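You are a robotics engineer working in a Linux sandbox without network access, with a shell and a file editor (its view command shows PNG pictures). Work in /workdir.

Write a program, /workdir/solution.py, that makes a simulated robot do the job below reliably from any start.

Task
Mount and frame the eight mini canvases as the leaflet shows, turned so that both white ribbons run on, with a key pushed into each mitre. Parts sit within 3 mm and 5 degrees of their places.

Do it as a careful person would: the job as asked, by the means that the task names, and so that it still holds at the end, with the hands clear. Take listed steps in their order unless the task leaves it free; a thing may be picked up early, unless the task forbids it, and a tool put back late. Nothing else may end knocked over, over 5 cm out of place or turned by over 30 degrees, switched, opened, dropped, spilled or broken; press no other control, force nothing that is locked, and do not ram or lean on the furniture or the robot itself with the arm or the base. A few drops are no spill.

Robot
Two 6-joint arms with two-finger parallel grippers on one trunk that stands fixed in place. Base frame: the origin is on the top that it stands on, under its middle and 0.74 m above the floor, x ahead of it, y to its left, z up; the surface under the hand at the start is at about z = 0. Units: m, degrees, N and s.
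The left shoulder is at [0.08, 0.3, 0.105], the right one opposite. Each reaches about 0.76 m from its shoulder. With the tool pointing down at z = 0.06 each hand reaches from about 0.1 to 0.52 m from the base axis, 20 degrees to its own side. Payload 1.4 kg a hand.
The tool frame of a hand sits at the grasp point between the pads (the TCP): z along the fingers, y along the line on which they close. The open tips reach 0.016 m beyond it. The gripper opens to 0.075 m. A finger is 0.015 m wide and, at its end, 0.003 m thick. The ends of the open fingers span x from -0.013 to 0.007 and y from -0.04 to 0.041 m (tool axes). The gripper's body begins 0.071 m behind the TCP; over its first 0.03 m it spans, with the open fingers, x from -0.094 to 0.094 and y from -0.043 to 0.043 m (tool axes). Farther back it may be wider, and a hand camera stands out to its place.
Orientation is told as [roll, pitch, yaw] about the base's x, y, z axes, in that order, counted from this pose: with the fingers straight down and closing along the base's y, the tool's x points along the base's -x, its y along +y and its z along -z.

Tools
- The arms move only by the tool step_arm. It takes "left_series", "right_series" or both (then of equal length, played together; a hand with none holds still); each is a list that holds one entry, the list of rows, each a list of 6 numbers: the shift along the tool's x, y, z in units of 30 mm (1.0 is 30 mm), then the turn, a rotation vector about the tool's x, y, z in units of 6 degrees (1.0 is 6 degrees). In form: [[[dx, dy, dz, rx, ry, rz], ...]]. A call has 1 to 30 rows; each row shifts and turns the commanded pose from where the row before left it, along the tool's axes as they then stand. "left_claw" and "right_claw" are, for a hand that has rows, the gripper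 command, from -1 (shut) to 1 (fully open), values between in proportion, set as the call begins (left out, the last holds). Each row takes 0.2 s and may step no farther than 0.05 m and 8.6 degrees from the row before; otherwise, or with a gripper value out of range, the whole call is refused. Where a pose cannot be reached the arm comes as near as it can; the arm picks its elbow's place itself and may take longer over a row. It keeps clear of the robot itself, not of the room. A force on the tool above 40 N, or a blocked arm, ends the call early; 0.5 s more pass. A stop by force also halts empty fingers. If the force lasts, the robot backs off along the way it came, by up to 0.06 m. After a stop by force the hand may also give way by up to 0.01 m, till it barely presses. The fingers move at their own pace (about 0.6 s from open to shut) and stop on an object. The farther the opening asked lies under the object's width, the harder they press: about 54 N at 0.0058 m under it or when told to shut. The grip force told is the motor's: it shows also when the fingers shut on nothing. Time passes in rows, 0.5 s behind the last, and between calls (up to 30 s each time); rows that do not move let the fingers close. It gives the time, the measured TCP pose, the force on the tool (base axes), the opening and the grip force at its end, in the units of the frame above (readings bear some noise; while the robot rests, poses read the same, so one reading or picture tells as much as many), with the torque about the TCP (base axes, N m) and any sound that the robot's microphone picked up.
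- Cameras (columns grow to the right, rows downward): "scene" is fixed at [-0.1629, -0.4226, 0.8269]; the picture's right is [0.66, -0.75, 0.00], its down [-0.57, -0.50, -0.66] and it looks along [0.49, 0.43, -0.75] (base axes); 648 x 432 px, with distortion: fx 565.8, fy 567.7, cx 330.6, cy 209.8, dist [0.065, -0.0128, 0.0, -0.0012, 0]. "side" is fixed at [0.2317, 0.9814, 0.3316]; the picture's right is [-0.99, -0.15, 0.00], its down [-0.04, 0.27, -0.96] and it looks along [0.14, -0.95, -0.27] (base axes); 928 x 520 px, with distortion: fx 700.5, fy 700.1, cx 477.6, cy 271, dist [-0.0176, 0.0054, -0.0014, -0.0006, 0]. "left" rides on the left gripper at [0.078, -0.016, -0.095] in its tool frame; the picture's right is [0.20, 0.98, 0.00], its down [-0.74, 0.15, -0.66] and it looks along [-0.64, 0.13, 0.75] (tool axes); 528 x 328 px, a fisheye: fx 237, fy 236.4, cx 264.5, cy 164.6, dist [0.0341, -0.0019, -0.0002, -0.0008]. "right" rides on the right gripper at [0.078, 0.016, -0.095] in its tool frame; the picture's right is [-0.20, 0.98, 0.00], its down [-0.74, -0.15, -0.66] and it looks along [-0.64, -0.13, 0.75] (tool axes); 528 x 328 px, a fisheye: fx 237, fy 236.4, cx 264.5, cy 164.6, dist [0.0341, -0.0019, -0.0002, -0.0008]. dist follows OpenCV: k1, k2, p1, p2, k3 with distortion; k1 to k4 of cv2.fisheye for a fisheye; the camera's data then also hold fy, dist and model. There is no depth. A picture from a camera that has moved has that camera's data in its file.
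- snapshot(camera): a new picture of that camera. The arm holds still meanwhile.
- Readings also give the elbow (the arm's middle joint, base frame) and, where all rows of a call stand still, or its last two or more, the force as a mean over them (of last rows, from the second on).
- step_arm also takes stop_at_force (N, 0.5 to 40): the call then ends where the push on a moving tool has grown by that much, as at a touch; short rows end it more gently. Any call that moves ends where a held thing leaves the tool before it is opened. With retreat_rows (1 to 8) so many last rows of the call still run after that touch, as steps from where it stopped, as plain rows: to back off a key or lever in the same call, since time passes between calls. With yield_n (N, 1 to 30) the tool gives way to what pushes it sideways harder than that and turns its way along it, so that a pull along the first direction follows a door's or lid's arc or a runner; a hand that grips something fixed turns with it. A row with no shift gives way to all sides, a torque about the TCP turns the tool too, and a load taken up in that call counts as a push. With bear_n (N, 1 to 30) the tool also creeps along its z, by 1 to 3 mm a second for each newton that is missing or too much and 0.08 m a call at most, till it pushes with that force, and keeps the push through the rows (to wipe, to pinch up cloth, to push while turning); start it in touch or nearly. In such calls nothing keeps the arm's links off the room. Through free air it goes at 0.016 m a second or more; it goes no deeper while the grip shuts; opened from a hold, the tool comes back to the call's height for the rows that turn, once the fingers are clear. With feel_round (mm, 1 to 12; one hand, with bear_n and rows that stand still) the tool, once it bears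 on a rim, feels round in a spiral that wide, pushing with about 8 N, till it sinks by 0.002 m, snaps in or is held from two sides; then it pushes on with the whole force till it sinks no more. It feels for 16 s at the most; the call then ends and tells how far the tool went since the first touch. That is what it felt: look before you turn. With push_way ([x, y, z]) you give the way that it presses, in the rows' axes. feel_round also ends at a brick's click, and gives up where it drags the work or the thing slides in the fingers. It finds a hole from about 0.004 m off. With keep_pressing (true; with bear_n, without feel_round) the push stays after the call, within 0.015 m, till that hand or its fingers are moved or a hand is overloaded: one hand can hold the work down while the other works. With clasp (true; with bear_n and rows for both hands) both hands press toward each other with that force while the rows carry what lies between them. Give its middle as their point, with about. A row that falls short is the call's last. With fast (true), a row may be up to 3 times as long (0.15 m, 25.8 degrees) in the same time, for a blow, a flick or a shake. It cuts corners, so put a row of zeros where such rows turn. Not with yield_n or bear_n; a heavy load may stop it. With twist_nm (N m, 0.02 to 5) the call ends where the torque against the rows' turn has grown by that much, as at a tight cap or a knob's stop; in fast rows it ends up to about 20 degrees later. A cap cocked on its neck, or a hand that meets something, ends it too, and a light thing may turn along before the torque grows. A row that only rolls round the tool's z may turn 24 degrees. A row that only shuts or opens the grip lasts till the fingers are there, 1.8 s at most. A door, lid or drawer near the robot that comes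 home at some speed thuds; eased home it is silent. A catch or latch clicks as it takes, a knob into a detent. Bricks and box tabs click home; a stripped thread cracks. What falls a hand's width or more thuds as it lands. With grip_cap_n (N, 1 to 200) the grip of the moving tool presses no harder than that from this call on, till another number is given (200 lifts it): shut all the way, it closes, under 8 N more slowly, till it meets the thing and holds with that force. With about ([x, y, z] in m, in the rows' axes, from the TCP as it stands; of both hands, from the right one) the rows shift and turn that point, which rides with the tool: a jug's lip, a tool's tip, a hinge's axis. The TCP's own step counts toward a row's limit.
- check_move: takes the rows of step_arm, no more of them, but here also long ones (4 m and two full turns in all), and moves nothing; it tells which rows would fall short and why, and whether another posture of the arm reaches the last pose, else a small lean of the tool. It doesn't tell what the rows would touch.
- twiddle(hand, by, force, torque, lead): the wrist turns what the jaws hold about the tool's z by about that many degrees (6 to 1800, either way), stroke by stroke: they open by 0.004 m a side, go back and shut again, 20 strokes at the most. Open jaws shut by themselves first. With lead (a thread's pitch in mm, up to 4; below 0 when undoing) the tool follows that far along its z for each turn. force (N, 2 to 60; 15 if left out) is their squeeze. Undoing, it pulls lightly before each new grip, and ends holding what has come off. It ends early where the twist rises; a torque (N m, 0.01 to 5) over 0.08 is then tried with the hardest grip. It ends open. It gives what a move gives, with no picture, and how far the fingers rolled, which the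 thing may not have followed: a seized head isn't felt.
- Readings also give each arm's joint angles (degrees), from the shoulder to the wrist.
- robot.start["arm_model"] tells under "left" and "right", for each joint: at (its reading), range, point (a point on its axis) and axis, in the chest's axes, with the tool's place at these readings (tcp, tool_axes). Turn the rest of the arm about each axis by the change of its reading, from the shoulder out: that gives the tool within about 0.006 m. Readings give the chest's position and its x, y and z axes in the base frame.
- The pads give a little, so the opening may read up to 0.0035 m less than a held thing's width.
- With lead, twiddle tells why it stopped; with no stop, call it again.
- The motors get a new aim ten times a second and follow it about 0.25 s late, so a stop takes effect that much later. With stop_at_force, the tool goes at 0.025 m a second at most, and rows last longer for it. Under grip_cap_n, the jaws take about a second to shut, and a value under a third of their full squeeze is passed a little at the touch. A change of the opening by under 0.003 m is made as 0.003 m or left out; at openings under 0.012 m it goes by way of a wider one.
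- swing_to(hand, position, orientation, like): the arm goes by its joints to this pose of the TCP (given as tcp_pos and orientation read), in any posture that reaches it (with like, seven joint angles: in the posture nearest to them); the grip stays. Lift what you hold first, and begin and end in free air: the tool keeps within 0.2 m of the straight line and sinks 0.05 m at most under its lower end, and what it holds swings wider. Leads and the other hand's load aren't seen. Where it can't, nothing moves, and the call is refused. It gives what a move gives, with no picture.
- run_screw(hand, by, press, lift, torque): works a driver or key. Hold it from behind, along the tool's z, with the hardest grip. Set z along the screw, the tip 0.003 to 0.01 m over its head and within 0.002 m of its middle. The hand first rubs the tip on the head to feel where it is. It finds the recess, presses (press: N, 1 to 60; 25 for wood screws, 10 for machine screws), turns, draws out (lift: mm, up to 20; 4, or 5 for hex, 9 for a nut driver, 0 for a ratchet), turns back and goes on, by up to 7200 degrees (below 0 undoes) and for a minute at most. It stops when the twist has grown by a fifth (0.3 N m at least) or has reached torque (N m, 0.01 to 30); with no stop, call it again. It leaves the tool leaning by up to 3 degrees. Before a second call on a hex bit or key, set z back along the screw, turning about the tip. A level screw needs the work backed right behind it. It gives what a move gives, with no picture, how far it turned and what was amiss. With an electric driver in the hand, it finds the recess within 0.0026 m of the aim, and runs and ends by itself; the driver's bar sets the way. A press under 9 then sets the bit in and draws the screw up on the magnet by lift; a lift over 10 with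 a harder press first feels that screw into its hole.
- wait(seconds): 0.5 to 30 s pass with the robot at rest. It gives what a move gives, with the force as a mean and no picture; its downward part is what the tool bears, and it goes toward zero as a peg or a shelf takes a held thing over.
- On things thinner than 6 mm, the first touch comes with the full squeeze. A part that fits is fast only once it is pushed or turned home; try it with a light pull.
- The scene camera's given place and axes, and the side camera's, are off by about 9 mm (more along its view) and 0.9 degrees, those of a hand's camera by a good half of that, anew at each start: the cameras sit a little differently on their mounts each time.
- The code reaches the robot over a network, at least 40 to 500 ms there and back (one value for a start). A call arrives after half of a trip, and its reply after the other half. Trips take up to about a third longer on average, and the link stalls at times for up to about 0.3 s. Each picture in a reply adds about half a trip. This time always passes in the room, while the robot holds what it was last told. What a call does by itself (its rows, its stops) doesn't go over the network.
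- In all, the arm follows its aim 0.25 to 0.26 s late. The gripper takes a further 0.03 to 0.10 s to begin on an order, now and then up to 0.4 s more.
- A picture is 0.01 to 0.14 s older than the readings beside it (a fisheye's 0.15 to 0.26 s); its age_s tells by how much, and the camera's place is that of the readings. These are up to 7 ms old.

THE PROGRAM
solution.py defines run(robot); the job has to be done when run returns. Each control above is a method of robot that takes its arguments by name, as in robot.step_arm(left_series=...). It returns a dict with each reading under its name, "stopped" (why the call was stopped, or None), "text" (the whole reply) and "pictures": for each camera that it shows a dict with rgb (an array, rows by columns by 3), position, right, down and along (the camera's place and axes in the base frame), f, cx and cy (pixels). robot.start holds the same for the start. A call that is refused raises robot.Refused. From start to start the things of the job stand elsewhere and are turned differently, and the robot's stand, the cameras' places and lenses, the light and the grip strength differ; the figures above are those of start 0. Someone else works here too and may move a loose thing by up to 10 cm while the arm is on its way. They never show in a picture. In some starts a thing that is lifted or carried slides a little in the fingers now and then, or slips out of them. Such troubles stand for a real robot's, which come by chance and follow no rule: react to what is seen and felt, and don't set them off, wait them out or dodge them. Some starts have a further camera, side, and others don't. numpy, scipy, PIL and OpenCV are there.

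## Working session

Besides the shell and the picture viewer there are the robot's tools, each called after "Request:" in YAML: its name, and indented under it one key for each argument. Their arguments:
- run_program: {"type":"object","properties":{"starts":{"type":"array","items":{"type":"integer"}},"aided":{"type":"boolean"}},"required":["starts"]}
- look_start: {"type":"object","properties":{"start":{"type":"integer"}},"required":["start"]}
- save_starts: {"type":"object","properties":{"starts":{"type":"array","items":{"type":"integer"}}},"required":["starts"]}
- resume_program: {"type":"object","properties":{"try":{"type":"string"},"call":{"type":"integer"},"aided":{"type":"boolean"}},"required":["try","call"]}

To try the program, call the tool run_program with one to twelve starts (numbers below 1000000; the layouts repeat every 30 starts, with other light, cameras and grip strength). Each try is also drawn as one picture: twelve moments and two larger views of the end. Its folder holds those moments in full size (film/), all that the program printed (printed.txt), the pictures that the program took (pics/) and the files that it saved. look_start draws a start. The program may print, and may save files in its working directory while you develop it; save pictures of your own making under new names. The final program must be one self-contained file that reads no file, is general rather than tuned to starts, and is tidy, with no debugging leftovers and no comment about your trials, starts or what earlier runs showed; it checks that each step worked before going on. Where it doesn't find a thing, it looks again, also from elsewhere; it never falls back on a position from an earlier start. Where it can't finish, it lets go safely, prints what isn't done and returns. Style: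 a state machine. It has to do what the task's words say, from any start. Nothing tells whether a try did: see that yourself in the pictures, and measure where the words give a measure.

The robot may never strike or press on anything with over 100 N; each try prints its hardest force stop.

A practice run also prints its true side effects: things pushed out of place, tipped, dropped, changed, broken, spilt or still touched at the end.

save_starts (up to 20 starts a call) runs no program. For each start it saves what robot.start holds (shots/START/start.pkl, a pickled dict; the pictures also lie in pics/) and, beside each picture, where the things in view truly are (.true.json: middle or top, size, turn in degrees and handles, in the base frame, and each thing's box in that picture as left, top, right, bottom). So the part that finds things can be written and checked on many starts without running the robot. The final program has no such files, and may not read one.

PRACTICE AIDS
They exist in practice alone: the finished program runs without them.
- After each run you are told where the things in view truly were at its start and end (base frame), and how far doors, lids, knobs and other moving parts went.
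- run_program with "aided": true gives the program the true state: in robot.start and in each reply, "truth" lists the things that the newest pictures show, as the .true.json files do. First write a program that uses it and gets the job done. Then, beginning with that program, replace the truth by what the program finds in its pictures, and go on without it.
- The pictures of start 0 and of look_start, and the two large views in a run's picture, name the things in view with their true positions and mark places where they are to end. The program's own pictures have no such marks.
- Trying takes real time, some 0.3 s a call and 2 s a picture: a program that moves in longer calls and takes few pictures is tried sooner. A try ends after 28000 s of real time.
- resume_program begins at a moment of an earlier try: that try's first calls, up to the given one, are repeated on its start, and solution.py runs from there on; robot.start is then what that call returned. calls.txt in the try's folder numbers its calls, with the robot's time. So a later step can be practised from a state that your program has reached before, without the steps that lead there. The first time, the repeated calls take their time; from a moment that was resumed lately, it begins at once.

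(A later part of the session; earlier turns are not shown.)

```bash
cd /workdir; sed -n 1480,1920p solution.py
```

```text
class Planner:
    """Finds the easiest way to bring a part to one of the seats."""

    def __init__(self, scene, part, seats, awkward=False):
        self.part, self.seats = part, seats
        self.rooms = {arm: Room(scene, arm, [part], parked=True) for arm in scene.arms}
        self.goals = np.array([scene.board.pose @ seat @ shift(z=0.004 * (part.kind == "key")) for seat in seats])
        self.grips, costs = grips(part.kind, part.size[2], part.roll > 0, awkward)
        self.grip_costs = costs + 0.3 * part.setbacks * np.random.default_rng(part.setbacks).random(len(costs))

    def costs(self, arm, poses, grips, taking, thorough=True, shut=False):
        """How hard it is to take or put the part at each pose with each grip; `thorough` minds what is in the way."""
        moves = [pick_poses] if taking else [pick_poses, place_poses] if self.part.roll else [place_poses]
        tools = np.concatenate([move(poses[:, None] @ grips) for move in moves], -3)
        q, hand = arm.joints(tools), hand_balls(0.03, arm.side)
        costs = strain(q, backward(tools, arm.side)[..., 2]).max(-1) * (0.5 if taking else 1)
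        costs[(tools[..., -1, 2, :3] @ hand[:, :3].T - hand[:, 3]).min(-1) + tools[..., -1, 2, 3] < 0] = np.inf
        openings = (grip_width(self.part, grips).round(3) + (min(PICK_GAPS) if taking else RELEASE_GAP)) * (not shut)
        for opening in np.unique(openings) if thorough else ():
            able = np.isfinite(costs) & (openings == opening)
            if able.any():
                gaps = self.rooms[arm].gaps(q[able].reshape(-1, 6), opening).reshape(able.sum(), -1).min(1)
                costs[able] += np.where(gaps > TIGHT_GAP, taking * np.maximum(0, 1 - gaps / 0.007), np.inf)
        return costs

    def holds(self, usable):
        """The ways to have the part in a hand: an arm, the easiest of the usable grips, and their costs."""
        part, holds = self.part, []
        if part.holder:
            return [(part.holder, inv(part.pose)[None], np.zeros(1))] * bool(usable(inv(part.pose)))
        chosen = usable(self.grips)
        for arm in self.rooms:
            costs = self.grip_costs[chosen] + self.costs(arm, part.pose[None], self.grips[chosen], True)[0]
            easiest = np.argsort(costs)[:min(120, np.isfinite(costs).sum())]
            holds.append((arm, self.grips[chosen][easiest], costs[easiest]))
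        return [hold for hold in holds if len(hold[1])]

    def seating(self, arm, grips):
        """How hard it is to put the part on each seat with each grip. Pressing needs room from the robot itself."""
        costs = self.costs(arm, self.goals, grips, False, False)
        able = np.isfinite(costs)
        if able.any():
            gaps = self.rooms[arm].own_gaps(arm.joints((self.goals[:, None] @ grips)[able]), hand_balls(0.03, arm.side))
            costs[able] += np.where(gaps > 0.004, 3 * np.maximum(0, 1 - gaps / 0.016), np.inf)
        return costs

    @staticmethod
    def best(holds, goals, putting):
        """The easiest carry to one of the goals, with that goal's index in place of a seat."""
        carries = [Carry(np.inf, None, None, None, 0)]
        for arm, poses, costs in holds:
            totals = costs + putting(arm, poses)
            goal, grip = np.unravel_index(totals.argmin(), totals.shape)
            carries.append(Carry(totals[goal, grip], arm, poses[grip], goals[goal], goal))
        return min(carries, key=lambda carry: carry.cost)

    def direct(self):
        holds = [] if self.part.roll else self.holds(lambda poses: is_square(self.part, poses))
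        carry = self.best(holds, self.goals, self.seating)
        return carry._replace(seat=self.seats[carry.seat])

    def by_way_of(self, spots, clutter):
        """The easiest carry to one of the spots, counting what it takes to go on from there."""
        holds = self.holds(lambda poses: np.ones(poses.shape[:-2], bool))
        grips, costs = (values[is_square(self.part, self.grips)] for values in (self.grips, self.grip_costs))
        seating = {arm: costs + self.seating(arm, grips).min(0) for arm in self.rooms}

        def total(index, thorough):
            there = np.min([(costs + self.costs(arm, spots[index], poses, False, thorough)).min(1)
                            for arm, poses, costs in holds], 0)
            onward = 8 + 10 * np.linalg.norm(spots[index, :2, 3] - (0.25, 0), axis=1)
            for arm in () if self.part.roll else self.rooms:
                taking = self.costs(arm, shift(z=-SPOT_HEIGHT) @ spots[index], grips, True, thorough)
                onward = np.minimum(onward, (seating[arm] + taking).min(1))
            return 0.8 + 0.4 * there + onward + clutter[index]

        bounds, cost, best = total(slice(None), False) if holds and len(spots) else [], np.inf, 0
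        for tried, i in enumerate(np.argsort(bounds)[:150]):
            if bounds[i] < cost and (tried < 30 or cost > bounds[i] + 3):
                cost, best = min((cost, best), (total([i], True)[0], i))
        spot = spots[best:best + 1]
        carry = self.best(holds if cost < np.inf else [], spot, lambda arm, poses: self.costs(arm, spot, poses, False))
        return carry._replace(cost=cost, seat=None)

    def dragging(self):
        """The easiest way to draw the part along the table, by its top, to where it can be taken."""
        part, room, tools = self.part, next(iter(self.rooms.values())), touches(self.part.size)
        goals = np.array([shift(*step) @ part.pose for step in circle(DRAG_LENGTH)])
        rims = apply(goals, skin(part.shape, 150)[1])
        blocked = box_distance(rims.reshape(-1, 3), room.low + room.tall).reshape(len(goals), -1).min(1) < 0.005
        taking = np.min([(self.grip_costs + self.costs(arm, goals, self.grips, True)).min(1) for arm in self.rooms], 0)
        onward = np.where(blocked, np.inf, taking)[:, None]
        holds = [(arm, tools, self.costs(arm, part.pose[None], tools, True, shut=True)[0]) for arm in self.rooms]
        carry = self.best(holds, goals, lambda arm, poses: onward + self.costs(arm, goals, poses, True, shut=True))
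        return carry._replace(seat=None)


# --------------------------------------------------------------------------------------
# Taking, carrying and letting go
# --------------------------------------------------------------------------------------

# How a part may sit, slide, yield to a push and creep between the pads (tool axes).
FRESH_GRIP = spread((0.7, 0.3, 0.5), (0.5, 0.8, 0.4))
SLIDE = spread((3, 0.1, 3), (0.3, 6, 0.3))
YIELD = spread((0.3, 0.1, 0.3), (0.2, 0.5, 0.2))
CREEP = spread(0.05, 0.05)


def travel(scene, arm, goal, opening=None):
    """Takes the arm through the air to the joint angles `goal`."""
    load = load_balls(arm.load, arm.load.pose) if arm.load else np.zeros((0, 4))
    path = None if np.isnan(goal).any() else Room(scene, arm).way(
        arm.q, goal, max(arm.finger_gap(), opening or 0), load)
    if path is None:
        raise NoWay
    arm.follow(path, 1.0, opening)


def park(scene, arm):
    if abs(arm.q - PARKED).max() > 8 * DEG:
        travel(scene, arm, PARKED)


def look(scene, arm, play=CREEP):
    """Takes a picture, corrects the belief with the things that it shows, and returns them."""
    picture = scene.snapshot(arm)
    if arm.load:
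        scene.belief.loosen(arm.load, in_hand(arm.load.pose, play))
    if arm.load and not scene.shaded_slots(arm):  # a slot's rim is easily taken for the key's edge
        scene.recheck(arm, picture, arm.load, in_hand(arm.load.pose, SLIDE))
    return scene.observe(arm, picture, scene.nearby(arm))


def attach(arm, part):
    """The pads centre the part and, unless the grip is skew, lay its faces against theirs."""
    held = inv(arm.tool()) @ part.place()
    square = is_square(part, inv(held))
    if square:
        axis, pinch = held[:3, abs(held[1, :3]).argmax()], apply(inv(held), PINCH)
        held[:3, :3] = Rotation.from_rotvec(np.cross(axis, (0, np.sign(axis[1]), 0))).as_matrix() @ held[:3, :3]
        held[:3, 3] = PINCH - held[:3, :3] @ pinch
    held[1, 3] -= apply(held, (0, 0, part.size[2] / 2))[1]
    part.assume(held, in_hand(held, FRESH_GRIP) + (0 if square else spread((1.5, 1.5, 0.5), (4, 4, 10))))
    part.holder, arm.load = arm, part


def in_hand(held, covariance):
    """A covariance, told about the pads in the tool's axes, in the axes of the held part."""
    lever = carry_over(inv(held) @ pose(PINCH))
    return lever @ covariance @ lever.T


def correct_distance(part, higher):
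    """A touch has shown a held part to be higher than believed. Pictures leave only its distance that unsure."""
    sight = sight_line(part)
    rate = part.place()[2, :3] @ sight
    part.correct(np.r_[sight * np.clip(higher, -0.0025, 0.0025) * rate / (rate ** 2 + 0.1), 0, 0, 0])


def detach(arm, covariance):
    part, arm.load = arm.load, None
    part.assume(part.place(), covariance, arm)


# --------------------------------------------------------------------------------------
# Aiming. The last millimetres are gone by the shoulder alone, while friction locks the
# other joints, so where the part will land is known before it touches
# --------------------------------------------------------------------------------------

LEVER = {"canvas": 0.025, "long bar": 0.09, "short bar": 0.035, "key": 0.012}  # of what has to fit
SMALLEST_NUDGE = np.array([0.10, np.inf, 0.3, 0.09, 0.04, 0.04]) * DEG


def landing(arm, target):
    """Where the held part comes down if only the shoulder moves.

    Gives its error in the axes of `target`, how each joint changes that, and the shoulder's turn.
    """
    T = arm.load.place()
    rates = block_diag(target[:3, :3].T, target[:3, :3].T) @ jacobian(arm.q + arm.state[:6], arm.side, T[:3, 3])
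    error, arc = to_vector(inv(target) @ T), rates[:, 1] / rates[2, 1]
    return error - arc * error[2], rates - np.outer(arc, rates[2]), -error[2] / rates[2, 1]


def miss(part, error):
    return np.linalg.norm(error[:2]) + 0.7 * LEVER[part.kind] * abs(error[5])


def best_nudge(part, error, rates):
    """The change of the joints that best takes an error away, without steps too small to be made."""
    weights = np.array([1, 1, 0, 0.012, 0.012, LEVER[part.kind]])
    A, b, options = rates * weights[:, None], -error * weights, []
    for used in itertools.product((False, True), (False,), *[(False, True)] * 4):
        used, change = np.array(used), np.zeros(6)
        if used.any():
            change[used] = np.linalg.solve(A[:, used].T @ A[:, used] + 1e-5 * np.eye(used.sum()), A[:, used].T @ b)
            scatter = ((SMALLEST_NUDGE[used] + 0.2 * abs(change[used])) * np.linalg.norm(A[:, used], axis=0)) ** 2
            options.append((((A @ change - b) ** 2).sum() + 0.5 * scatter.sum(), change))
    return min(options, key=lambda option: option[0])[1]


def above(arm, target, height):
    """The joints from which the shoulder alone brings the held part down by `height` to the target."""
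    q = arm.joints(target @ inv(arm.load.pose))
    return q - np.eye(6)[1] * height / -jacobian(q, arm.side, target[:3, 3])[2, 1]


def dip(arm, turn_by):
    """Lowers the tool with the shoulder alone."""
    q, band = arm.q, arm.friction(arm.q)[1] * arm.trailing[0, 1]
    arm.send([q + np.eye(6)[1] * angle for angle in (0, band, band + turn_by / 2, band + turn_by, band + turn_by)])


# --------------------------------------------------------------------------------------
# Looking the table over
# --------------------------------------------------------------------------------------

CELL = 0.005  # of maps of the table
COARSE = 3  # pixels to a ray, where a whole picture is foreseen
SURVEY_OPENING = 0.012
TIPPING_MARGIN, SLANT = 10 * DEG, 11 * DEG


def grid(xs, ys, z=0.0):
    return np.stack([*np.meshgrid(xs, ys, indexing="ij"), np.full((len(xs), len(ys)), z)], -1)


def grown(mask, pixels):
    disc = cv2.getStructuringElement(cv2.MORPH_ELLIPSE, (2 * pixels + 1, 2 * pixels + 1))
    return cv2.dilate(mask.astype(np.uint8), disc) > 0


def balanced_hsv(rgb, table):
    """Hue, saturation and value of colours, in a light in which the table is white."""
    return cv2.cvtColor((rgb / table).astype(np.float32), cv2.COLOR_RGB2HSV)


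def behind(eye, points, boxes, balls=np.zeros((0, 4))):
    """Which points are hidden from the eye by one of the boxes or balls."""
    lines, hidden = points - eye, np.zeros(len(points), bool)
    for T, half in boxes:
        start, along = apply(inv(T), eye), lines @ T[:3, :3] + 1e-12
        a, b = (-start - half) / along, (half - start) / along
        hidden |= np.maximum(np.minimum(a, b).max(1), 0) < np.minimum(np.maximum(a, b).min(1), 1)
    centres = balls[:, :3] - eye
    ahead = unit(lines) @ centres.T
    return hidden | ((ahead > 0) & ((centres ** 2).sum(1) - ahead ** 2 < balls[:, 3] ** 2)).any(1)


class View:
    """A hand camera's picture and what it should show. The table is in sight where it is `clear`."""

    def __init__(self, scene, arm, picture):
        self.scene, self.arm, self.picture = scene, arm, picture
        picture.pose = arm.camera()
        pixels = picture.lattice(COARSE)
        self.rays = picture.rays(pixels.reshape(-1, 2))
        eye, rays = picture.pose[:3, 3], self.rays @ picture.pose[:3, :3].T
        points = eye + rays * (eye[2] / np.maximum(-rays[:, 2:], 1e-3))
        room, own = Room(scene, arm), arm_balls(arm, arm.q[None], np.zeros((0, 4)))[0]
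        hidden = behind(eye, points, room.robot[::2] + room.robot[1:2], np.vstack([own[:8], room.other[0]]))
        hidden |= np.isfinite(look_along(picture.pose, self.rays, scene.hiding(arm)[:1])[0])
        hidden |= ~picture.inside(pixels.reshape(-1, 2)) | (np.linalg.norm(points - eye, axis=1) > 0.6)
        self.past_robot = ~grown(self.enlarged(hidden), 2)
        if scene.board.pose is not None:
            hidden |= behind(eye, points, room.tall)
        self.clear = ~grown(self.enlarged(hidden), 2)
        self.renderings = {}
        soft = cv2.GaussianBlur(picture.rgb, (0, 0), 0.7)
        ground = soft[self.clear & self.enlarged(np.isinf(self.foreseen()[0]))]
        grey = ground[np.ptp(ground, axis=1) < 0.2 * ground.max(1)]
        self.hsv = balanced_hsv(soft, np.median(grey if len(grey) > 500 else soft.reshape(-1, 3), 0))

    def foreseen(self, but=None):
        """For each ray, the depth and the colour (hue, saturation, value) that the known things give."""
        depth, colours = np.full(len(self.rays), np.inf), np.zeros((len(self.rays), 3), np.float32)
        for body in self.scene.known():
            if body is not but:
                if body not in self.renderings:
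                    self.renderings[body] = look_along(self.picture.pose, self.rays, [(body.shape, body.place())])
                nearer = self.renderings[body][0] < depth
                depth[nearer], colours[nearer] = (values[nearer] for values in self.renderings[body])
        return depth, balanced_hsv(colours[None], MATERIALS["table"][0])[0]

    def enlarged(self, values):
        """From one value a ray to one a pixel."""
        width, height = self.picture.size
        values = values.reshape(-(-height // COARSE), -1, *values.shape[1:])
        return values.repeat(COARSE, 0).repeat(COARSE, 1)[:height, :width]

    def shows(self, points):
        return self.picture.lookup(self.picture.pixels(points), self.clear)

    def guess_board(self):
        """Where the table, as seen from above, looks most like the board, and how much so."""
        def tones(rgb):
            return np.sqrt(cv2.GaussianBlur(rgb, (0, 0), 0.8))

        plan = grid(*(np.arange(CELL / 2 - half, half, CELL) for half in (0.11, 0.175)))
        eye = shift(z=50)
        _, pattern = look_along(eye, unit(plan.reshape(-1, 3) - eye[:3, 3]), [(board_shape(), np.eye(4))])
        pattern, n = pattern.reshape(plan.shape), 110
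        middle = self.picture.pose[:2, 3]
        points = grid(*(middle[:, None] + np.arange(-n, n + 1) * CELL), PLINTH_TOP)
        top, shown = self.picture.sample(self.picture.pixels(points)), self.shows(points)
        top[~shown] = np.median(self.picture.rgb[self.clear], 0)
        guesses = []
        for yaw in range(-88, 90, 4):
            turned = cv2.warpAffine(top, cv2.getRotationMatrix2D((n, n), -yaw, 1), top.shape[:2],
                                    borderMode=cv2.BORDER_REPLICATE)
            scores = cv2.matchTemplate(tones(turned), tones(pattern), cv2.TM_CCOEFF_NORMED)
            best = np.unravel_index(scores.argmax(), scores.shape)
            offset = (best + (np.array(pattern.shape[:2]) - 1) / 2 - n) * CELL
            guesses.append((flat(*middle, yaw * DEG) @ shift(*offset), scores[best]))
        return max(guesses, key=lambda guess: guess[1])


def sharpness(eye, points):
    """How well things on the table show from the eye, from 0 to 1."""
    distance = np.linalg.norm(points - eye, axis=-1)
    return np.clip((0.52 - distance * np.sqrt(distance / eye[..., 2])) / 0.2, 0, 1)


class Survey:
    """Chooses the postures to look from. `wanted` tells how much each of the `spots` calls for a look."""

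    def __init__(self, scene):
        self.scene = scene
        spots = grid(np.arange(-0.04, 0.8, 0.025), np.arange(-1, 1, 0.025)).reshape(-1, 3)
        reach = np.min([np.linalg.norm(spots - shoulder(arm.side), axis=1) for arm in scene.arms], 0)
        self.spots = spots[reach < 0.74]
        self.wanted = np.zeros(len(self.spots))
        self.map = grid(np.arange(-0.05, 0.75, CELL), np.arange(-0.9, 0.9, CELL))
        self.bare = np.zeros(self.map.shape[:2], bool)
        self.leaflet_votes = np.zeros(len(LEAFLET_PLACES))
        self.outlooks = {arm: self.sample_outlooks(arm) for arm in scene.arms}

    def sample_outlooks(self, arm):
        """Random postures with the hand high and the camera looking down, and how well each shows each spot."""
        low, high = np.array([(-110, -35, 45, 40, 45, -112), (110, 50, 130, 85, 135, 112)]) * DEG
        q = np.random.default_rng(0).uniform(low, high, (8000, 6))
        balls, cameras = arm_balls(arm, q, hand_balls(FULL_OPENING, arm.side)), forward(q, arm.side) @ arm.mount
        good = ((balls[:, 8:, 2] - balls[:, 8:, 3]).min(1) > 0.08) & (cameras[:, 2, 2] < -0.68)
        q, cameras = q[good][:1200], cameras[good][:1200]
        lens = Picture(self.scene.robot.start["pictures"][arm.name])
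        pixels = lens.lattice(1)
        depth, _ = look_along(arm.mount, lens.rays(pixels.reshape(-1, 2)), [(hand_shape(SURVEY_OPENING), np.eye(4))])
        clear = ~grown(np.isfinite(depth).reshape(pixels.shape[:2]) | ~lens.inside(pixels), 22)
        return q, np.array([lens.lookup(lens.project(apply(inv(T), self.spots)), clear)
                            * sharpness(T[:3, 3], self.spots) for T in cameras], np.float32)

    def want(self, middle, radius, weight=1.0):
        """Calls for looks round a place."""
        wanted = weight * np.exp(-0.5 * (np.linalg.norm(self.spots[:, :2] - middle[:2], axis=1) / radius) ** 2)
        self.wanted = np.maximum(self.wanted, wanted * (box_distance(self.spots, bench_boxes(self.scene)) > 0))

    def move_on(self, arms):
        """Takes one of the arms to where its camera shows most of what is wanted, and returns it."""
        options = []
        for arm in arms:
            q, coverage = self.outlooks[arm]
            effort = abs(q - arm.q).max(1) + abs(self.scene.other(arm).q - PARKED).max()
            gains = coverage @ self.wanted / (1 + effort / (400 * DEG))
            gains *= Room(self.scene, arm, parked=True).gaps(q, FULL_OPENING) > 0.025
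            options += [(gains[i], arm, i) for i in np.argsort(-gains)[:8]]
        for _, arm, i in sorted(options, key=lambda option: -option[0]):
            q, coverage = self.outlooks[arm]
            park(self.scene, self.scene.other(arm))
            self.wanted *= 1 - 0.4 * coverage[i]
            coverage[i] = 0
            try:
                travel(self.scene, arm, q[i], SURVEY_OPENING)
                return arm
            except NoWay:
                continue
        raise NoWay

    def note(self, view):
        """Takes in what a view shows. Spots where something unexplained lies stay wanted."""
        picture, eye = view.picture, view.picture.pose[:3, 3]
        covered = view.enlarged(np.isfinite(view.foreseen()[0]))
        bare = (view.hsv[..., 1] < 0.13) & (abs(view.hsv[..., 2] - 1) < 0.55) & view.clear & ~covered
        settled = ~grown(~(bare | grown(covered, 4)), 2) & view.clear
        self.wanted *= 1 - 0.8 * picture.lookup(picture.pixels(self.spots), settled) * sharpness(eye, self.spots)
        self.bare |= picture.lookup(picture.pixels(self.map), bare) & (sharpness(eye, self.map) > 0.2)

    def note_leaflet(self, view):
        """Narrows down where the leaflet stands, by where its white margins could show against the table."""
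        picture, plane = view.picture, self.scene.board.pose @ LEAFLET_PLANE
        for sign, place in itertools.product((1, -1), range(len(LEAFLET_PLACES))):
            edge = LEAFLET_PLACES[place] + sign * LEAFLET_HALF
            points = grid(edge + sign * np.array([-7, -5, 5, 8, 12]) * MM, np.linspace(0.011, 0.07, 12))
            points = apply(plane, points[..., [2, 0, 1]])
            pixels, distance = picture.pixels(points), np.linalg.norm(points[0, 0] - picture.pose[:3, 3])
            if picture.lookup(pixels, view.past_robot).all() and distance < 0.42:
                tones = np.log(picture.sample(pixels).min(-1) + 5)
                steps = tones[:2].mean(0) - tones[2:].max(0)
                self.leaflet_votes[place] += np.clip((min(steps[:2].mean(), np.median(steps)) - 0.06) / 0.08, -0.5, 1)
        self.scene.leaflet_places = LEAFLET_PLACES[self.leaflet_votes > self.leaflet_votes.max() - 1.2]

    def free_spots(self, part):
        """Poses at which a part could be set down, and what speaks against each, such as ground not seen bare.

        A part that is not upright is tilted so far that it tips onto its next face. One that has swung between
        the pads may have to be let go aslant, for the hand to stay off the table.
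        """
        chance, n = np.random.default_rng(0), 6000
        poses = from_vectors(chance.uniform((0.08, -0.6, 0), (0.58, 0.6, 0), (n, 3)),
                             chance.uniform(-np.pi, np.pi, (n, 1)) * (0, 0, 1))
        ground = grid(*(np.linspace(-half, half, int(half / 0.006) + 2) for half in np.add(part.size[:2], 0.018)))
        ground = apply(poses, ground.reshape(-1, 3)) + (0, 0, 0.002)
        cells = np.clip((ground - self.map[0, 0])[..., :2] / CELL + 0.5, 0, np.array(self.bare.shape) - 1).astype(int)
        under = box_distance(ground.reshape(-1, 3), [part.box()]).reshape(n, -1) < 0.015
        clutter = 1 - (self.bare[cells[..., 0], cells[..., 1]] | under).mean(1)
        room = Room(self.scene, self.scene.arms[0], [part])
        free = [i for i in np.flatnonzero(clutter < 0.2)[:900]
                if box_distance(ground[i], room.low + room.tall + room.robot).min() > 0][:350]
        turns = [(np.zeros(3), 6 * (part.roll > 0))]
        if part.roll:
            tilt = np.array([np.arctan2(2 * part.size[1], part.size[2]) + TIPPING_MARGIN, 0, 0])
            turns += [(way * tilt, 0) for way in ((1, -1) if part.kind == "key" or part.roll == 2 else [part.roll - 2])]
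        elif part.holder:
            turns += [(way * min(SLANT, 0.012 / part.size[0]) * part.pose[1, :3], 3) for way in (1, -1)]
        spots = np.concatenate([poses[free] @ from_vector(np.r_[0, 0, 0, rotation]) for rotation, _ in turns])
        costs = np.concatenate([10 * clutter[free] + cost for _, cost in turns])
        return shift(z=SPOT_HEIGHT) @ resting(spots, skin(part.shape, 150)[0], []), costs


# --------------------------------------------------------------------------------------
# Finding parts by their colours and silhouettes
# --------------------------------------------------------------------------------------

TINTS = {  # hue and its tolerance (degrees), least and most saturation, most brightness (the table's is 1)
    "purple": (275, 30, 0.22, 2, 9), "blue": (222, 18, 0.25, 2, 9), "teal": (182, 18, 0.25, 2, 9),
    "green": (112, 28, 0.22, 2, 9), "pink": (330, 18, 0.18, 2, 9), "red": (0, 11, 0.3, 2, 9),
    "orange": (22, 8, 0.4, 2, 9), "yellow": (53, 11, 0.3, 2, 9),
    "bar": (31.5, 7, 0.27, 0.68, 9), "key": (18, 12, 0.12, 0.52, 0.95),
}
FALLEN = spread(4, 6)  # the covariance of a part that may lie anyhow
```

```bash
cd /workdir; sed -n 1920,2330p solution.py
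```

```text
FALLEN = spread(4, 6)  # the covariance of a part that may lie anyhow
ROLLS = {"canvas": (0, 1, 2), "long bar": (0, 1, 3), "short bar": (0, 1, 3), "key": (0, 1)}  # that look different


def likeness(hsv, material, leeway=1.0):
    """How much colours are like a material's, from 0 to 1."""
    hue, tolerance, least, most, brightest = TINTS[material]
    tests = ((leeway * tolerance - abs(wrap(hsv[..., 0] - hue, 360))) / (0.6 * tolerance),
             (hsv[..., 1] - least) / 0.1, (leeway * most - hsv[..., 1]) / 0.1, (brightest - hsv[..., 2]) / 0.2)
    return np.clip(np.minimum.reduce(tests) + 0.5, 0, 1)


def resting(poses, points, boxes):
    """The poses, raised or lowered till the points rest on the table or on level boxes."""
    points = apply(poses, points)
    ground = np.zeros(points.shape[:2])
    for T, half in boxes:
        over = (abs((points - T[:3, 3]) @ T[:3, :2]) < half[:2]).all(-1)
        ground = np.maximum(ground, over * (T[2, 3] + half[2]))
    poses[:, 2, 3] += (ground - points[..., 2]).max(1)
    return poses


class Finder:
    """Seeks one part in one view. `telling` marks the pixels where its colour would mean something."""

    def __init__(self, view, part):
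        self.view, self.part, self.picture, self.scene = view, part, view.picture, view.scene
        self.depth, self.expected = view.foreseen(but=part)
        self.lay(part.roll)

    def lay(self, roll):
        """Takes the part to have rolled so far. A canvas may then show its wooden back besides its own colour."""
        view, part = self.view, self.part
        part.lay(roll)
        materials = [part.material] + ["bar"] * bool(part.colour and roll)
        alike = np.max([likeness(self.expected, material, 1.6) for material in materials], 0)
        self.telling = view.clear & ~grown(view.enlarged(alike > 0.3), 3)
        likes = [likeness(view.hsv, material) * self.telling for material in materials]
        self.own, self.like = likes[0], np.max(likes, 0)

    def cover(self, poses, count, margin=0.0):
        """For the silhouette at each pose: its area in the part's colour and its telling area, in pixels."""
        _, points, normals = skin(self.part.shape, count, margin)
        seen = inv(self.picture.pose) @ poses
        points, normals = apply(seen, points), normals @ seen[:, :3, :3].swapaxes(1, 2)
        areas = np.maximum(-(points * normals).sum(-1), 0) / (points ** 2).sum(-1) ** 1.5 * self.picture.focal.prod()
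        pixels = self.picture.project(points)
        return [(areas * self.picture.lookup(pixels, image)).sum(1) for image in (self.like, self.telling)]

    def overlap(self, T):
        """The shares of the silhouette, and of a rim round it, that have the part's colour."""
        (like, area), (wider_like, wider_area) = (np.ravel(self.cover(T[None], 3000, m)) for m in (0.0, 0.005))
        return like / (area + 10), (wider_like - like) / max(wider_area - area, 0.2 * area, 10)

    def patch(self, T, points):
        """The share of these points that tell anything, and the share of those that have the part's colour."""
        pixels = self.picture.pixels(apply(T, points.reshape(-1, 3)))
        telling, like = (self.picture.lookup(pixels, image) for image in (self.telling, self.like))
        return telling.mean(), like.sum() / max(telling.sum(), 1)

    def in_sight(self, T):
        """Whether enough of the part would show to tell what it is. Of a long bar one end will do."""
        points = skin(self.part.shape, 3000, 0.005)[1]
        ends = [self.patch(T, points[points[:, 0] * sign > 0.75 * self.part.size[0]])[0] > 0.55 for sign in (1, -1)]
        shown = self.patch(T, points)[0]
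        return shown > 0.55 and all(ends) or self.part.kind == "long bar" and shown > 0.68 and any(ends)

    def ends_there(self, T, least):
        """Whether the part's colour is seen to stop at so many of its ends, and to go on at none."""
        (x, y, height), stops = self.part.size, []
        for sign in (1, -1):
            patches = [self.patch(T, grid(sign * (x + np.linspace(0.002, 0.012, 5)), np.linspace(-y, y, 7), z))
                       for z in (0, height)]
            if any(shown > 0.5 for shown, _ in patches):
                stops.append(any(shown > 0.5 and like < 0.3 for shown, like in patches))
        return all(stops) and len(stops) >= least

    def is_gone(self):
        """Whether the part would show plainly where it is believed to be, and does not."""
        T, eye = self.part.pose, self.picture.pose[:3, 3]
        points = apply(T, skin(self.part.shape, 150)[1])
        pixels, distances = self.picture.pixels(points), np.linalg.norm(points - eye, axis=1)
        unhidden = self.picture.lookup(pixels, self.view.enlarged(self.depth)) > distances - 0.01
        plain = unhidden & self.picture.lookup(pixels, self.telling) & (distances < 0.3)
        return plain.mean() > 0.6 and self.overlap(T)[0] < 0.2

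    def agrees(self):
        """Whether the colours fit the believed pose."""
        inside, rim = self.overlap(self.part.pose)
        return inside > 0.2 and rim < 0.3 * inside and not self.ribbon_turn(self.part.pose)

    def blobs(self):
        """For each patch of the part's colour that could be it, the rays (base frame) through its pixels."""
        mask = cv2.morphologyEx((self.like > 0.5).astype(np.uint8), cv2.MORPH_CLOSE,
                                np.ones((9, 9) if self.part.colour else (1, 1), np.uint8))
        count, labels, stats, _ = cv2.connectedComponentsWithStats(mask)
        eye = self.picture.pose[:3, 3]
        for label in sorted(range(1, count), key=lambda i: -stats[i, cv2.CC_STAT_AREA])[:12]:
            rays = self.picture.rays(np.argwhere(labels == label)[:, ::-1]) @ self.picture.pose[:3, :3].T
            distances = eye[2] / np.maximum(-rays[:, 2], 0.1)
            size = (distances ** 2).sum() / self.picture.focal.prod() / (4 * self.part.size[0] * self.part.size[1])
            if (self.own[labels == label] > 0.5).sum() > 45 and 0.25 < size < 7 and np.median(distances) < 0.45:
                yield rays

    def best_pose(self, rays, fallen):
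        """The pose whose silhouette best covers a patch, found by random trials that narrow down."""
        chance, eye, (half, _, height) = np.random.default_rng(0), self.picture.pose[:3, 3], self.part.size
        count, n, centre = 160 if half > 0.05 else 90, 900 if fallen else 350, shift(z=height / 2)
        rays = rays[chance.integers(len(rays), size=(2, n))]
        ends = eye + rays * ((height / 2 + fallen * chance.uniform(0, 0.035, n) - eye[2]) / rays[..., 2])[..., None]
        along = ends[1] - ends[0]
        poses = from_vectors(ends.mean(0), np.arctan2(along[:, 1:2], along[:, :1]) * (0, 0, 1))
        poses = poses @ from_vectors(chance.normal(size=(n, 1)) * (0.25 * half, 0, 0), np.zeros((n, 3)))
        boxes = [box for box in Room(self.scene, self.view.arm, [self.part]).low
                 if fallen and box_distance(ends[0, :40], [box]).min() < half + 0.02]
        support = np.vstack(skin(self.part.shape, 150)[:2]) - centre[:3, 3]
        roll, pitch = fallen * (0.12 if half > 0.05 else 0.3), fallen * 0.005 / half
        steps = np.array([0.12 * half + 0.002, 0.004, 0.004, roll, pitch, 0.005 / half])
        for scale in (1.0, 0.7, 0.5, 0.3, 0.2, 0.1):
            poses = resting(poses, support, boxes)
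            like, area = self.cover(poses @ inv(centre), count)
            faults = (area - 2 * like) / (like.max() + 1) + 4 * poses[:, 2, 3] + (poses[:, 2, 2] < np.cos(48 * DEG))
            best = poses[np.argsort(faults)[:10]]
            trials = chance.normal(size=(n // 2, 6)) * steps * scale
            trials[:, 5] += np.pi * (chance.random(n // 2) < 0.2)
            parents = best[chance.integers(10, size=n // 2)]
            poses = np.vstack([best, parents @ from_vectors(trials[:, :3], trials[:, 3:])])
        return best[0] @ inv(centre)

    def ribbon_turn(self, T):
        """By how much a canvas's pose has to be turned to have its ribbon where it shows; None if that is unclear."""
        if not self.part.colour or self.part.roll:
            return 0
        steps = np.linspace(-21, 21, 22)
        spots = grid(steps, steps, CANVAS_HEIGHT / MM)
        middle = np.polyval(np.polyfit((-25, 0, 25), RIBBONS[self.part.colour], 2), spots[..., 0])
        ribbon, scores = np.exp(-0.5 * ((spots[..., 1] - middle) / 3.5) ** 2), []
        for quarter in range(4):
            pixels = self.picture.pixels(apply(T @ turn(2, quarter * np.pi / 2), spots * MM))
            shown = self.picture.lookup(pixels, self.view.clear)
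            if shown.mean() < 0.6:
                return None
            scores.append(np.corrcoef(ribbon[shown], -self.picture.lookup(pixels, self.view.hsv)[shown][:, 1])[0, 1])
        second, best = np.sort(scores)[-2:]
        return np.argmax(scores) * np.pi / 2 if best > 0.5 and best > second + 0.15 else None

    def face_turn(self, T):
        """The like for a canvas that is not upright, to have its painted face or its bare back where that shows."""
        for angle in (0, np.pi):
            axes = T @ turn(2, angle) @ self.part.upright_axes
            facing = unit(apply(inv(axes), self.picture.pose[:3, 3]))[2]
            side = grid(*[np.linspace(-0.015, 0.015, 5)] * 2, CANVAS_HEIGHT * (facing > 0))
            painted = self.picture.lookup(self.picture.pixels(apply(axes, side)), self.own).mean() > 0.3
            if abs(facing) > 0.3 and min(self.patch(axes, side)) > 0.55 and painted == (facing > 0):
                return angle
        return None

    def slot_votes(self):
        """How plainly a bar's ends show the slots in the face that is believed to have them; below 0 in the other."""
        slot = flat(BAR_MITRE[self.part.kind], 0, 135 * DEG) @ shift(y=SLOT_INSET)
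        spots = np.vstack([apply(slot, grid(np.linspace(4, 9.5, 4), np.linspace(-3, 3, 4)).reshape(-1, 3) * MM),
                           grid(slot[0, 3] - np.linspace(20, 30, 4) * MM, np.linspace(-8, 8, 4) * MM).reshape(-1, 3)])
        T, eye, votes = self.part.pose @ self.part.upright_axes, self.picture.pose[:3, 3], 0
        for end, face in itertools.product((1, -1), repeat=2):
            points = apply(T, spots * (end, 1, 1) + (0, 0, BAR_HEIGHT * (face > 0)))
            pixels, distance = self.picture.pixels(points), np.linalg.norm(eye - points[0])
            shown = self.picture.lookup(pixels, self.view.clear & self.view.enlarged(self.depth > distance - 0.005))
            if shown.all() and distance < 0.33 and face * unit(eye - points[0]) @ T[:3, 2] > 0.62:
                inside, beside = self.picture.sample(pixels.reshape(2, -1, 2))
                wood = np.median(beside, 0)
                contrast = np.percentile(np.linalg.norm(inside - wood, axis=1), 75) / np.linalg.norm(wood)
                votes += face * np.clip((contrast - 0.24) / 0.1, -1, 1)
        return votes

    def mitre_votes(self):
        """By how many edge points a bar's mitres match better than they would if it lay end for end."""
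        part, votes = self.part, 0
        for sign, T in ((1, part.pose), (-1, part.pose @ turn(2, np.pi))):
            fit = Fit(self.picture, [(part.shape, T)], FALLEN / 4, self.scene.hiding(self.view.arm, [part]))
            for outline in fit.outlines.values():
                votes += sign * ((abs(fit.errors[0]) < 1) & (abs(outline.points[:, 0]) > part.size[0] - 0.03)).sum()
        return votes

    def orient_bar(self, fallen):
        """Only its mitres tell which way round a bar lies, and only its slots which way up a fallen one does."""
        part = self.part
        mitres = np.inf if part.roll % 2 else self.mitre_votes()
        if mitres < -15:
            part.turn_round()
        elif mitres > 12 and part.votes < 3:
            part.votes += self.slot_votes() if fallen else 1
        if part.votes < (-0.5 if part.seat is None else -2.5):
            part.turn_over()

    def fitted(self, T, covariance):
        """The pose that the picture's edges give near T, and the share of the outline that they confirm."""
        self.part.assume(T, covariance)
        _, fit = self.scene.match(self.view.arm, self.picture, [self.part])
        self.part.pose = None
        return fit.pose(), fit.shares[0]

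    def is_convincing(self, T, share, level, in_sight):
        (inside, rim), room = self.overlap(T), Room(self.scene, self.view.arm)
        if not level and box_distance(apply(T, skin(self.part.shape, 150)[1]), room.low + room.tall).min() > 0.006:
            return False  # it would lean on nothing
        ends = in_sight * (1 if self.part.kind == "long bar" else 2)
        if self.part.material == "bar" and not (inside > (0.88 if level else 0.75) and self.ends_there(T, ends)):
            return False
        if self.part.material == "bar" and not level and share > 0.68:
            return True
        if level and box_distance(apply(T, [(0, 0, 0.005)]), room.low)[0] < 0:
            return False
        return inside > 0.55 and rim < (0.2 if self.part.kind == "key" else 0.35) and share > (0.7 if level else 0.55)

    def candidates(self, fallen):
        """A fallen bar may lie among others, so that only its edges tell where it ends."""
        is_bar = self.part.material == "bar"
        for rays in self.blobs():
            T, covariance = self.best_pose(rays, fallen), FALLEN
            (inside, rim), in_sight, level = self.overlap(T), self.in_sight(T), lies_flat(T)
            if inside < 0.55 or rim > 0.6 or not (in_sight or fallen and is_bar):
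                continue
            if level:
                T, covariance = flat(*T[:2, 3], yaw_of(T)), lying(3, 0.3 / self.part.size[0] ** 0.7)
            guesses = [T @ flat(slide, 0, flip) for flip in (0, np.pi)[:1 + (is_bar or self.part.roll == 1)]
                       for slide in ((0,) if in_sight else np.arange(-0.036, 0.04, 0.012))]
            T, share = max((self.fitted(guess, covariance) for guess in guesses), key=lambda fit: fit[1])
            angle = self.face_turn(T) if self.part.colour and self.part.roll else self.ribbon_turn(T)
            if angle is not None and self.is_convincing(T, share, level, in_sight):
                yield T @ turn(2, angle), covariance, share

    def on_seats(self):
        """A fallen part may have slid onto one of its seats, where its silhouette tells little."""
        part, covariance = self.part, spread(1, 1)
        top = grid(*(np.linspace(-0.5, 0.5, 7) * half for half in part.size[:2]), part.size[2]).reshape(-1, 3)
        for seat in self.scene.free_seats(part):
            points = apply(self.scene.board.pose @ seat, top)
            colours = self.picture.lookup(self.picture.pixels(points), self.view.hsv)
            if (self.view.shows(points) * likeness(colours, part.material)).mean() > 0.6:
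                T, share = self.fitted(self.scene.board.pose @ seat, covariance)
                if share > 0.7 and self.ribbon_turn(T) == 0:
                    yield T, covariance, share

    def find(self, fallen=False):
        """Tells whether the view shows the part; if so, the belief takes it in. A fallen one may lie anyhow."""
        part = self.part
        part.pose = None
        self.lay(0)
        found = [(share + 0.1, 0, T, covariance) for T, covariance, share in (self.on_seats() if fallen else ())]
        for roll in ROLLS[part.kind] if fallen else (0,):
            self.lay(roll)
            for tilted in {False, fallen}:
                found += [(share + 0.05 * lies_flat(T), roll, T, covariance)
                          for T, covariance, share in self.candidates(tilted)]
        if found:
            _, roll, T, covariance = max(found, key=lambda candidate: candidate[0])
            part.lay(roll)
            part.assume(T, covariance)
            self.scene.observe(self.view.arm, self.picture, [part], least=0.4)
        return bool(found)


# --------------------------------------------------------------------------------------
# The job, as a state machine: each state is a method that returns the next one
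# --------------------------------------------------------------------------------------

# How a part goes in: the height over its seat at which it may first touch, how closely it is aimed, how far the
# shoulder then dips it, the height under which it has entered, and how far outside its seat it is aimed.
Entry = collections.namedtuple("Entry", "touch tolerance depth entered wide")
ENTRIES = {"canvas": Entry(0.0083, 0.0006, 0.0045, 0.0065, 0), "key": Entry(0.010, 0.0003, 0.0045, 0.0082, 0),
           "first bar": Entry(0.017, 0.0006, 0.006, 0.0148, 0), "last bar": Entry(0.020, 0.0007, 0.008, 0.0148, 0.0017)}
AIM_OFFSETS = np.array([(0, 0), (0, 0), (0, 0.7), (0, -0.7), (0.6, 0), (-0.6, 0)]) * MM
AIM_HEIGHT = 0.0045
BOARD_PLAY = spread((0.4, 0.4, 0), (0, 0, 0.08))  # how far a push may shift the board in its jig
SEAT_PLAY = spread((0.12, 0.12, 0.02), (0.01, 0.01, 0.04))  # and a part on its seat
FULL_SQUEEZE, LIGHT_SQUEEZE = 200, 12  # a key that is not held by its ends would be squeezed out
EASY = 1.5  # the cost of a carry beyond which a detour is weighed
HARD = 2.5  # and beyond which awkward grips are
MOST_SETBACKS, MOST_TROUBLES, MOST_STATES = 20, 60, 2000


class Job:
    """`part` is the part being dealt with, `carry` the plan for it and `stage` the kind of part whose turn it is."""

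    def __init__(self, robot):
        self.scene = Scene(robot)
        self.survey = self.part = self.carry = None
        self.stage, self.looks_left, self.misses, self.troubles = "canvas", 14, 0, 0
        self.dropped = set()

    def run(self):
        state = self.wake
        for _ in range(MOST_STATES):
            try:
                state = state()
            except Exception as trouble:  # whatever cuts a step short, the job goes on from where things stand
                print(f"The step '{state.__name__}' was cut short: {trouble!r}")
                self.troubles += 1
                state = self.recover if self.troubles < MOST_TROUBLES else None
            if state is None:
                break
        self.finish()

    @property
    def arm(self):
        return self.carry.arm

    # Getting to know the room

    def wake(self):
        scene = self.scene
        for arm in scene.arms:
            mounted = scene.find_mount(arm, Picture(scene.robot.start["pictures"][arm.name]))
            arm.resume()
            park(scene, arm)
            if not mounted:
                arm.set_fingers(FULL_OPENING)
                scene.find_mount(arm, scene.snapshot(arm))
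        self.survey = Survey(scene)
        return self.find_board

    def find_board(self):
        scene, survey = self.scene, self.survey
        for looks in range(24):
            if looks % 8 == 0:
                survey.want(np.array([0.33, 0]), 0.25)
            arm = survey.move_on(scene.arms)
            view = View(scene, arm, scene.snapshot(arm))
            T, score = view.guess_board()
            if score > 0.4 and scene.place_board(arm, view.picture, T, least=0.82 - 0.006 * looks):
                return self.calibrate
            survey.note(view)
            if score > 0.45:
                survey.want(T[:3, 3], 0.1)
        return None

    def calibrate(self):
        """Each hand looks at the board, which ties the arms' true poses to it."""
        for arm in sorted(self.scene.arms, key=lambda arm: -abs(arm.q - PARKED).max()):
            for _ in range(3):
                self.survey.wanted[:] = 0
                self.survey.want(self.scene.board.pose[:3, 3], 0.1)
                if self.scene.board in self.take_in(self.survey.move_on([arm])):
                    break
        self.survey.want(self.scene.board.pose[:3, 3], 0.35)
        return self.search

    def search(self):
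        if not self.looks_left or all(part.pose is not None for part in self.scene.parts):
            return self.choose
        self.looks_left -= 1
        self.take_in(self.survey.move_on(self.scene.arms))
        return self.search

    def take_in(self, arm, doubted=()):
        """Takes a picture, forgets the parts that are not where they were, and finds unknown ones.

        Gives the parts that the picture confirms. Those that are `doubted` are checked more closely.
        """
        scene, picture = self.scene, self.scene.snapshot(arm)
        for part, leeway in doubted:
            scene.recheck(arm, picture, part, leeway)
        seen = set(scene.observe(arm, picture, scene.nearby(arm, 0.3)))
        view = View(scene, arm, picture)
        for part, _ in doubted:
            if scene.seat_under(part, 8, 10) is None and not Finder(view, part).agrees():
                seen.discard(part)
            elif part not in seen:
                seen.update(scene.observe(arm, picture, [part], least=0.25))
        for part in scene.nearby(arm, 0.3)[1:]:
            part.absences = 0 if part in seen else part.absences + Finder(view, part).is_gone()
            if part.absences > (0 if part.seat is None else 2):
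                self.lose(part)
        for part in reversed(scene.parts):
            if part.pose is None and Finder(view, part).find(part in self.dropped):
                seen.add(part)
            if part in seen and part.material == "bar":
                Finder(view, part).orient_bar(part in self.dropped)
        self.survey.note(view)
        self.survey.note_leaflet(view)
        return seen

    def lose(self, part, fallen=False):
        """Forgets where a part is, and calls for a search round its last place.

        One that has fallen may be mistaken for others of its kind, or may have knocked them over.
        """
        self.survey.want(self.scene.board.pose[:3, 3], 0.35, 0.02)
        self.survey.want(part.place()[:3, 3], 0.08)
        if fallen or part.seat is not None or part.setbacks > 1:
            self.dropped.update(other for other in self.scene.parts if other.name == part.name)
        if part.holder:
            part.holder.load = None
        part.pose = part.holder = part.seat = None
        part.absences = 0
        part.question()
        self.looks_left = 8

    # Deciding what to do next

    def plan(self, part, detour=False):
        """The easiest carry for a part: to a seat or, where that is hard or a detour is asked for, to a free spot."""
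        spots = functools.cache(lambda: self.survey.free_spots(part))
        for awkward in (False, True):
            planner = Planner(self.scene, part, self.scene.free_seats(part), awkward)
            carry = planner.direct()
            if detour or carry.cost > EASY + part.detours:
                staged = planner.by_way_of(*spots())
                carry = staged if detour or staged.cost + part.detours < carry.cost else carry
            if part.holder or carry.cost < HARD - 0.5 * part.setbacks:
```

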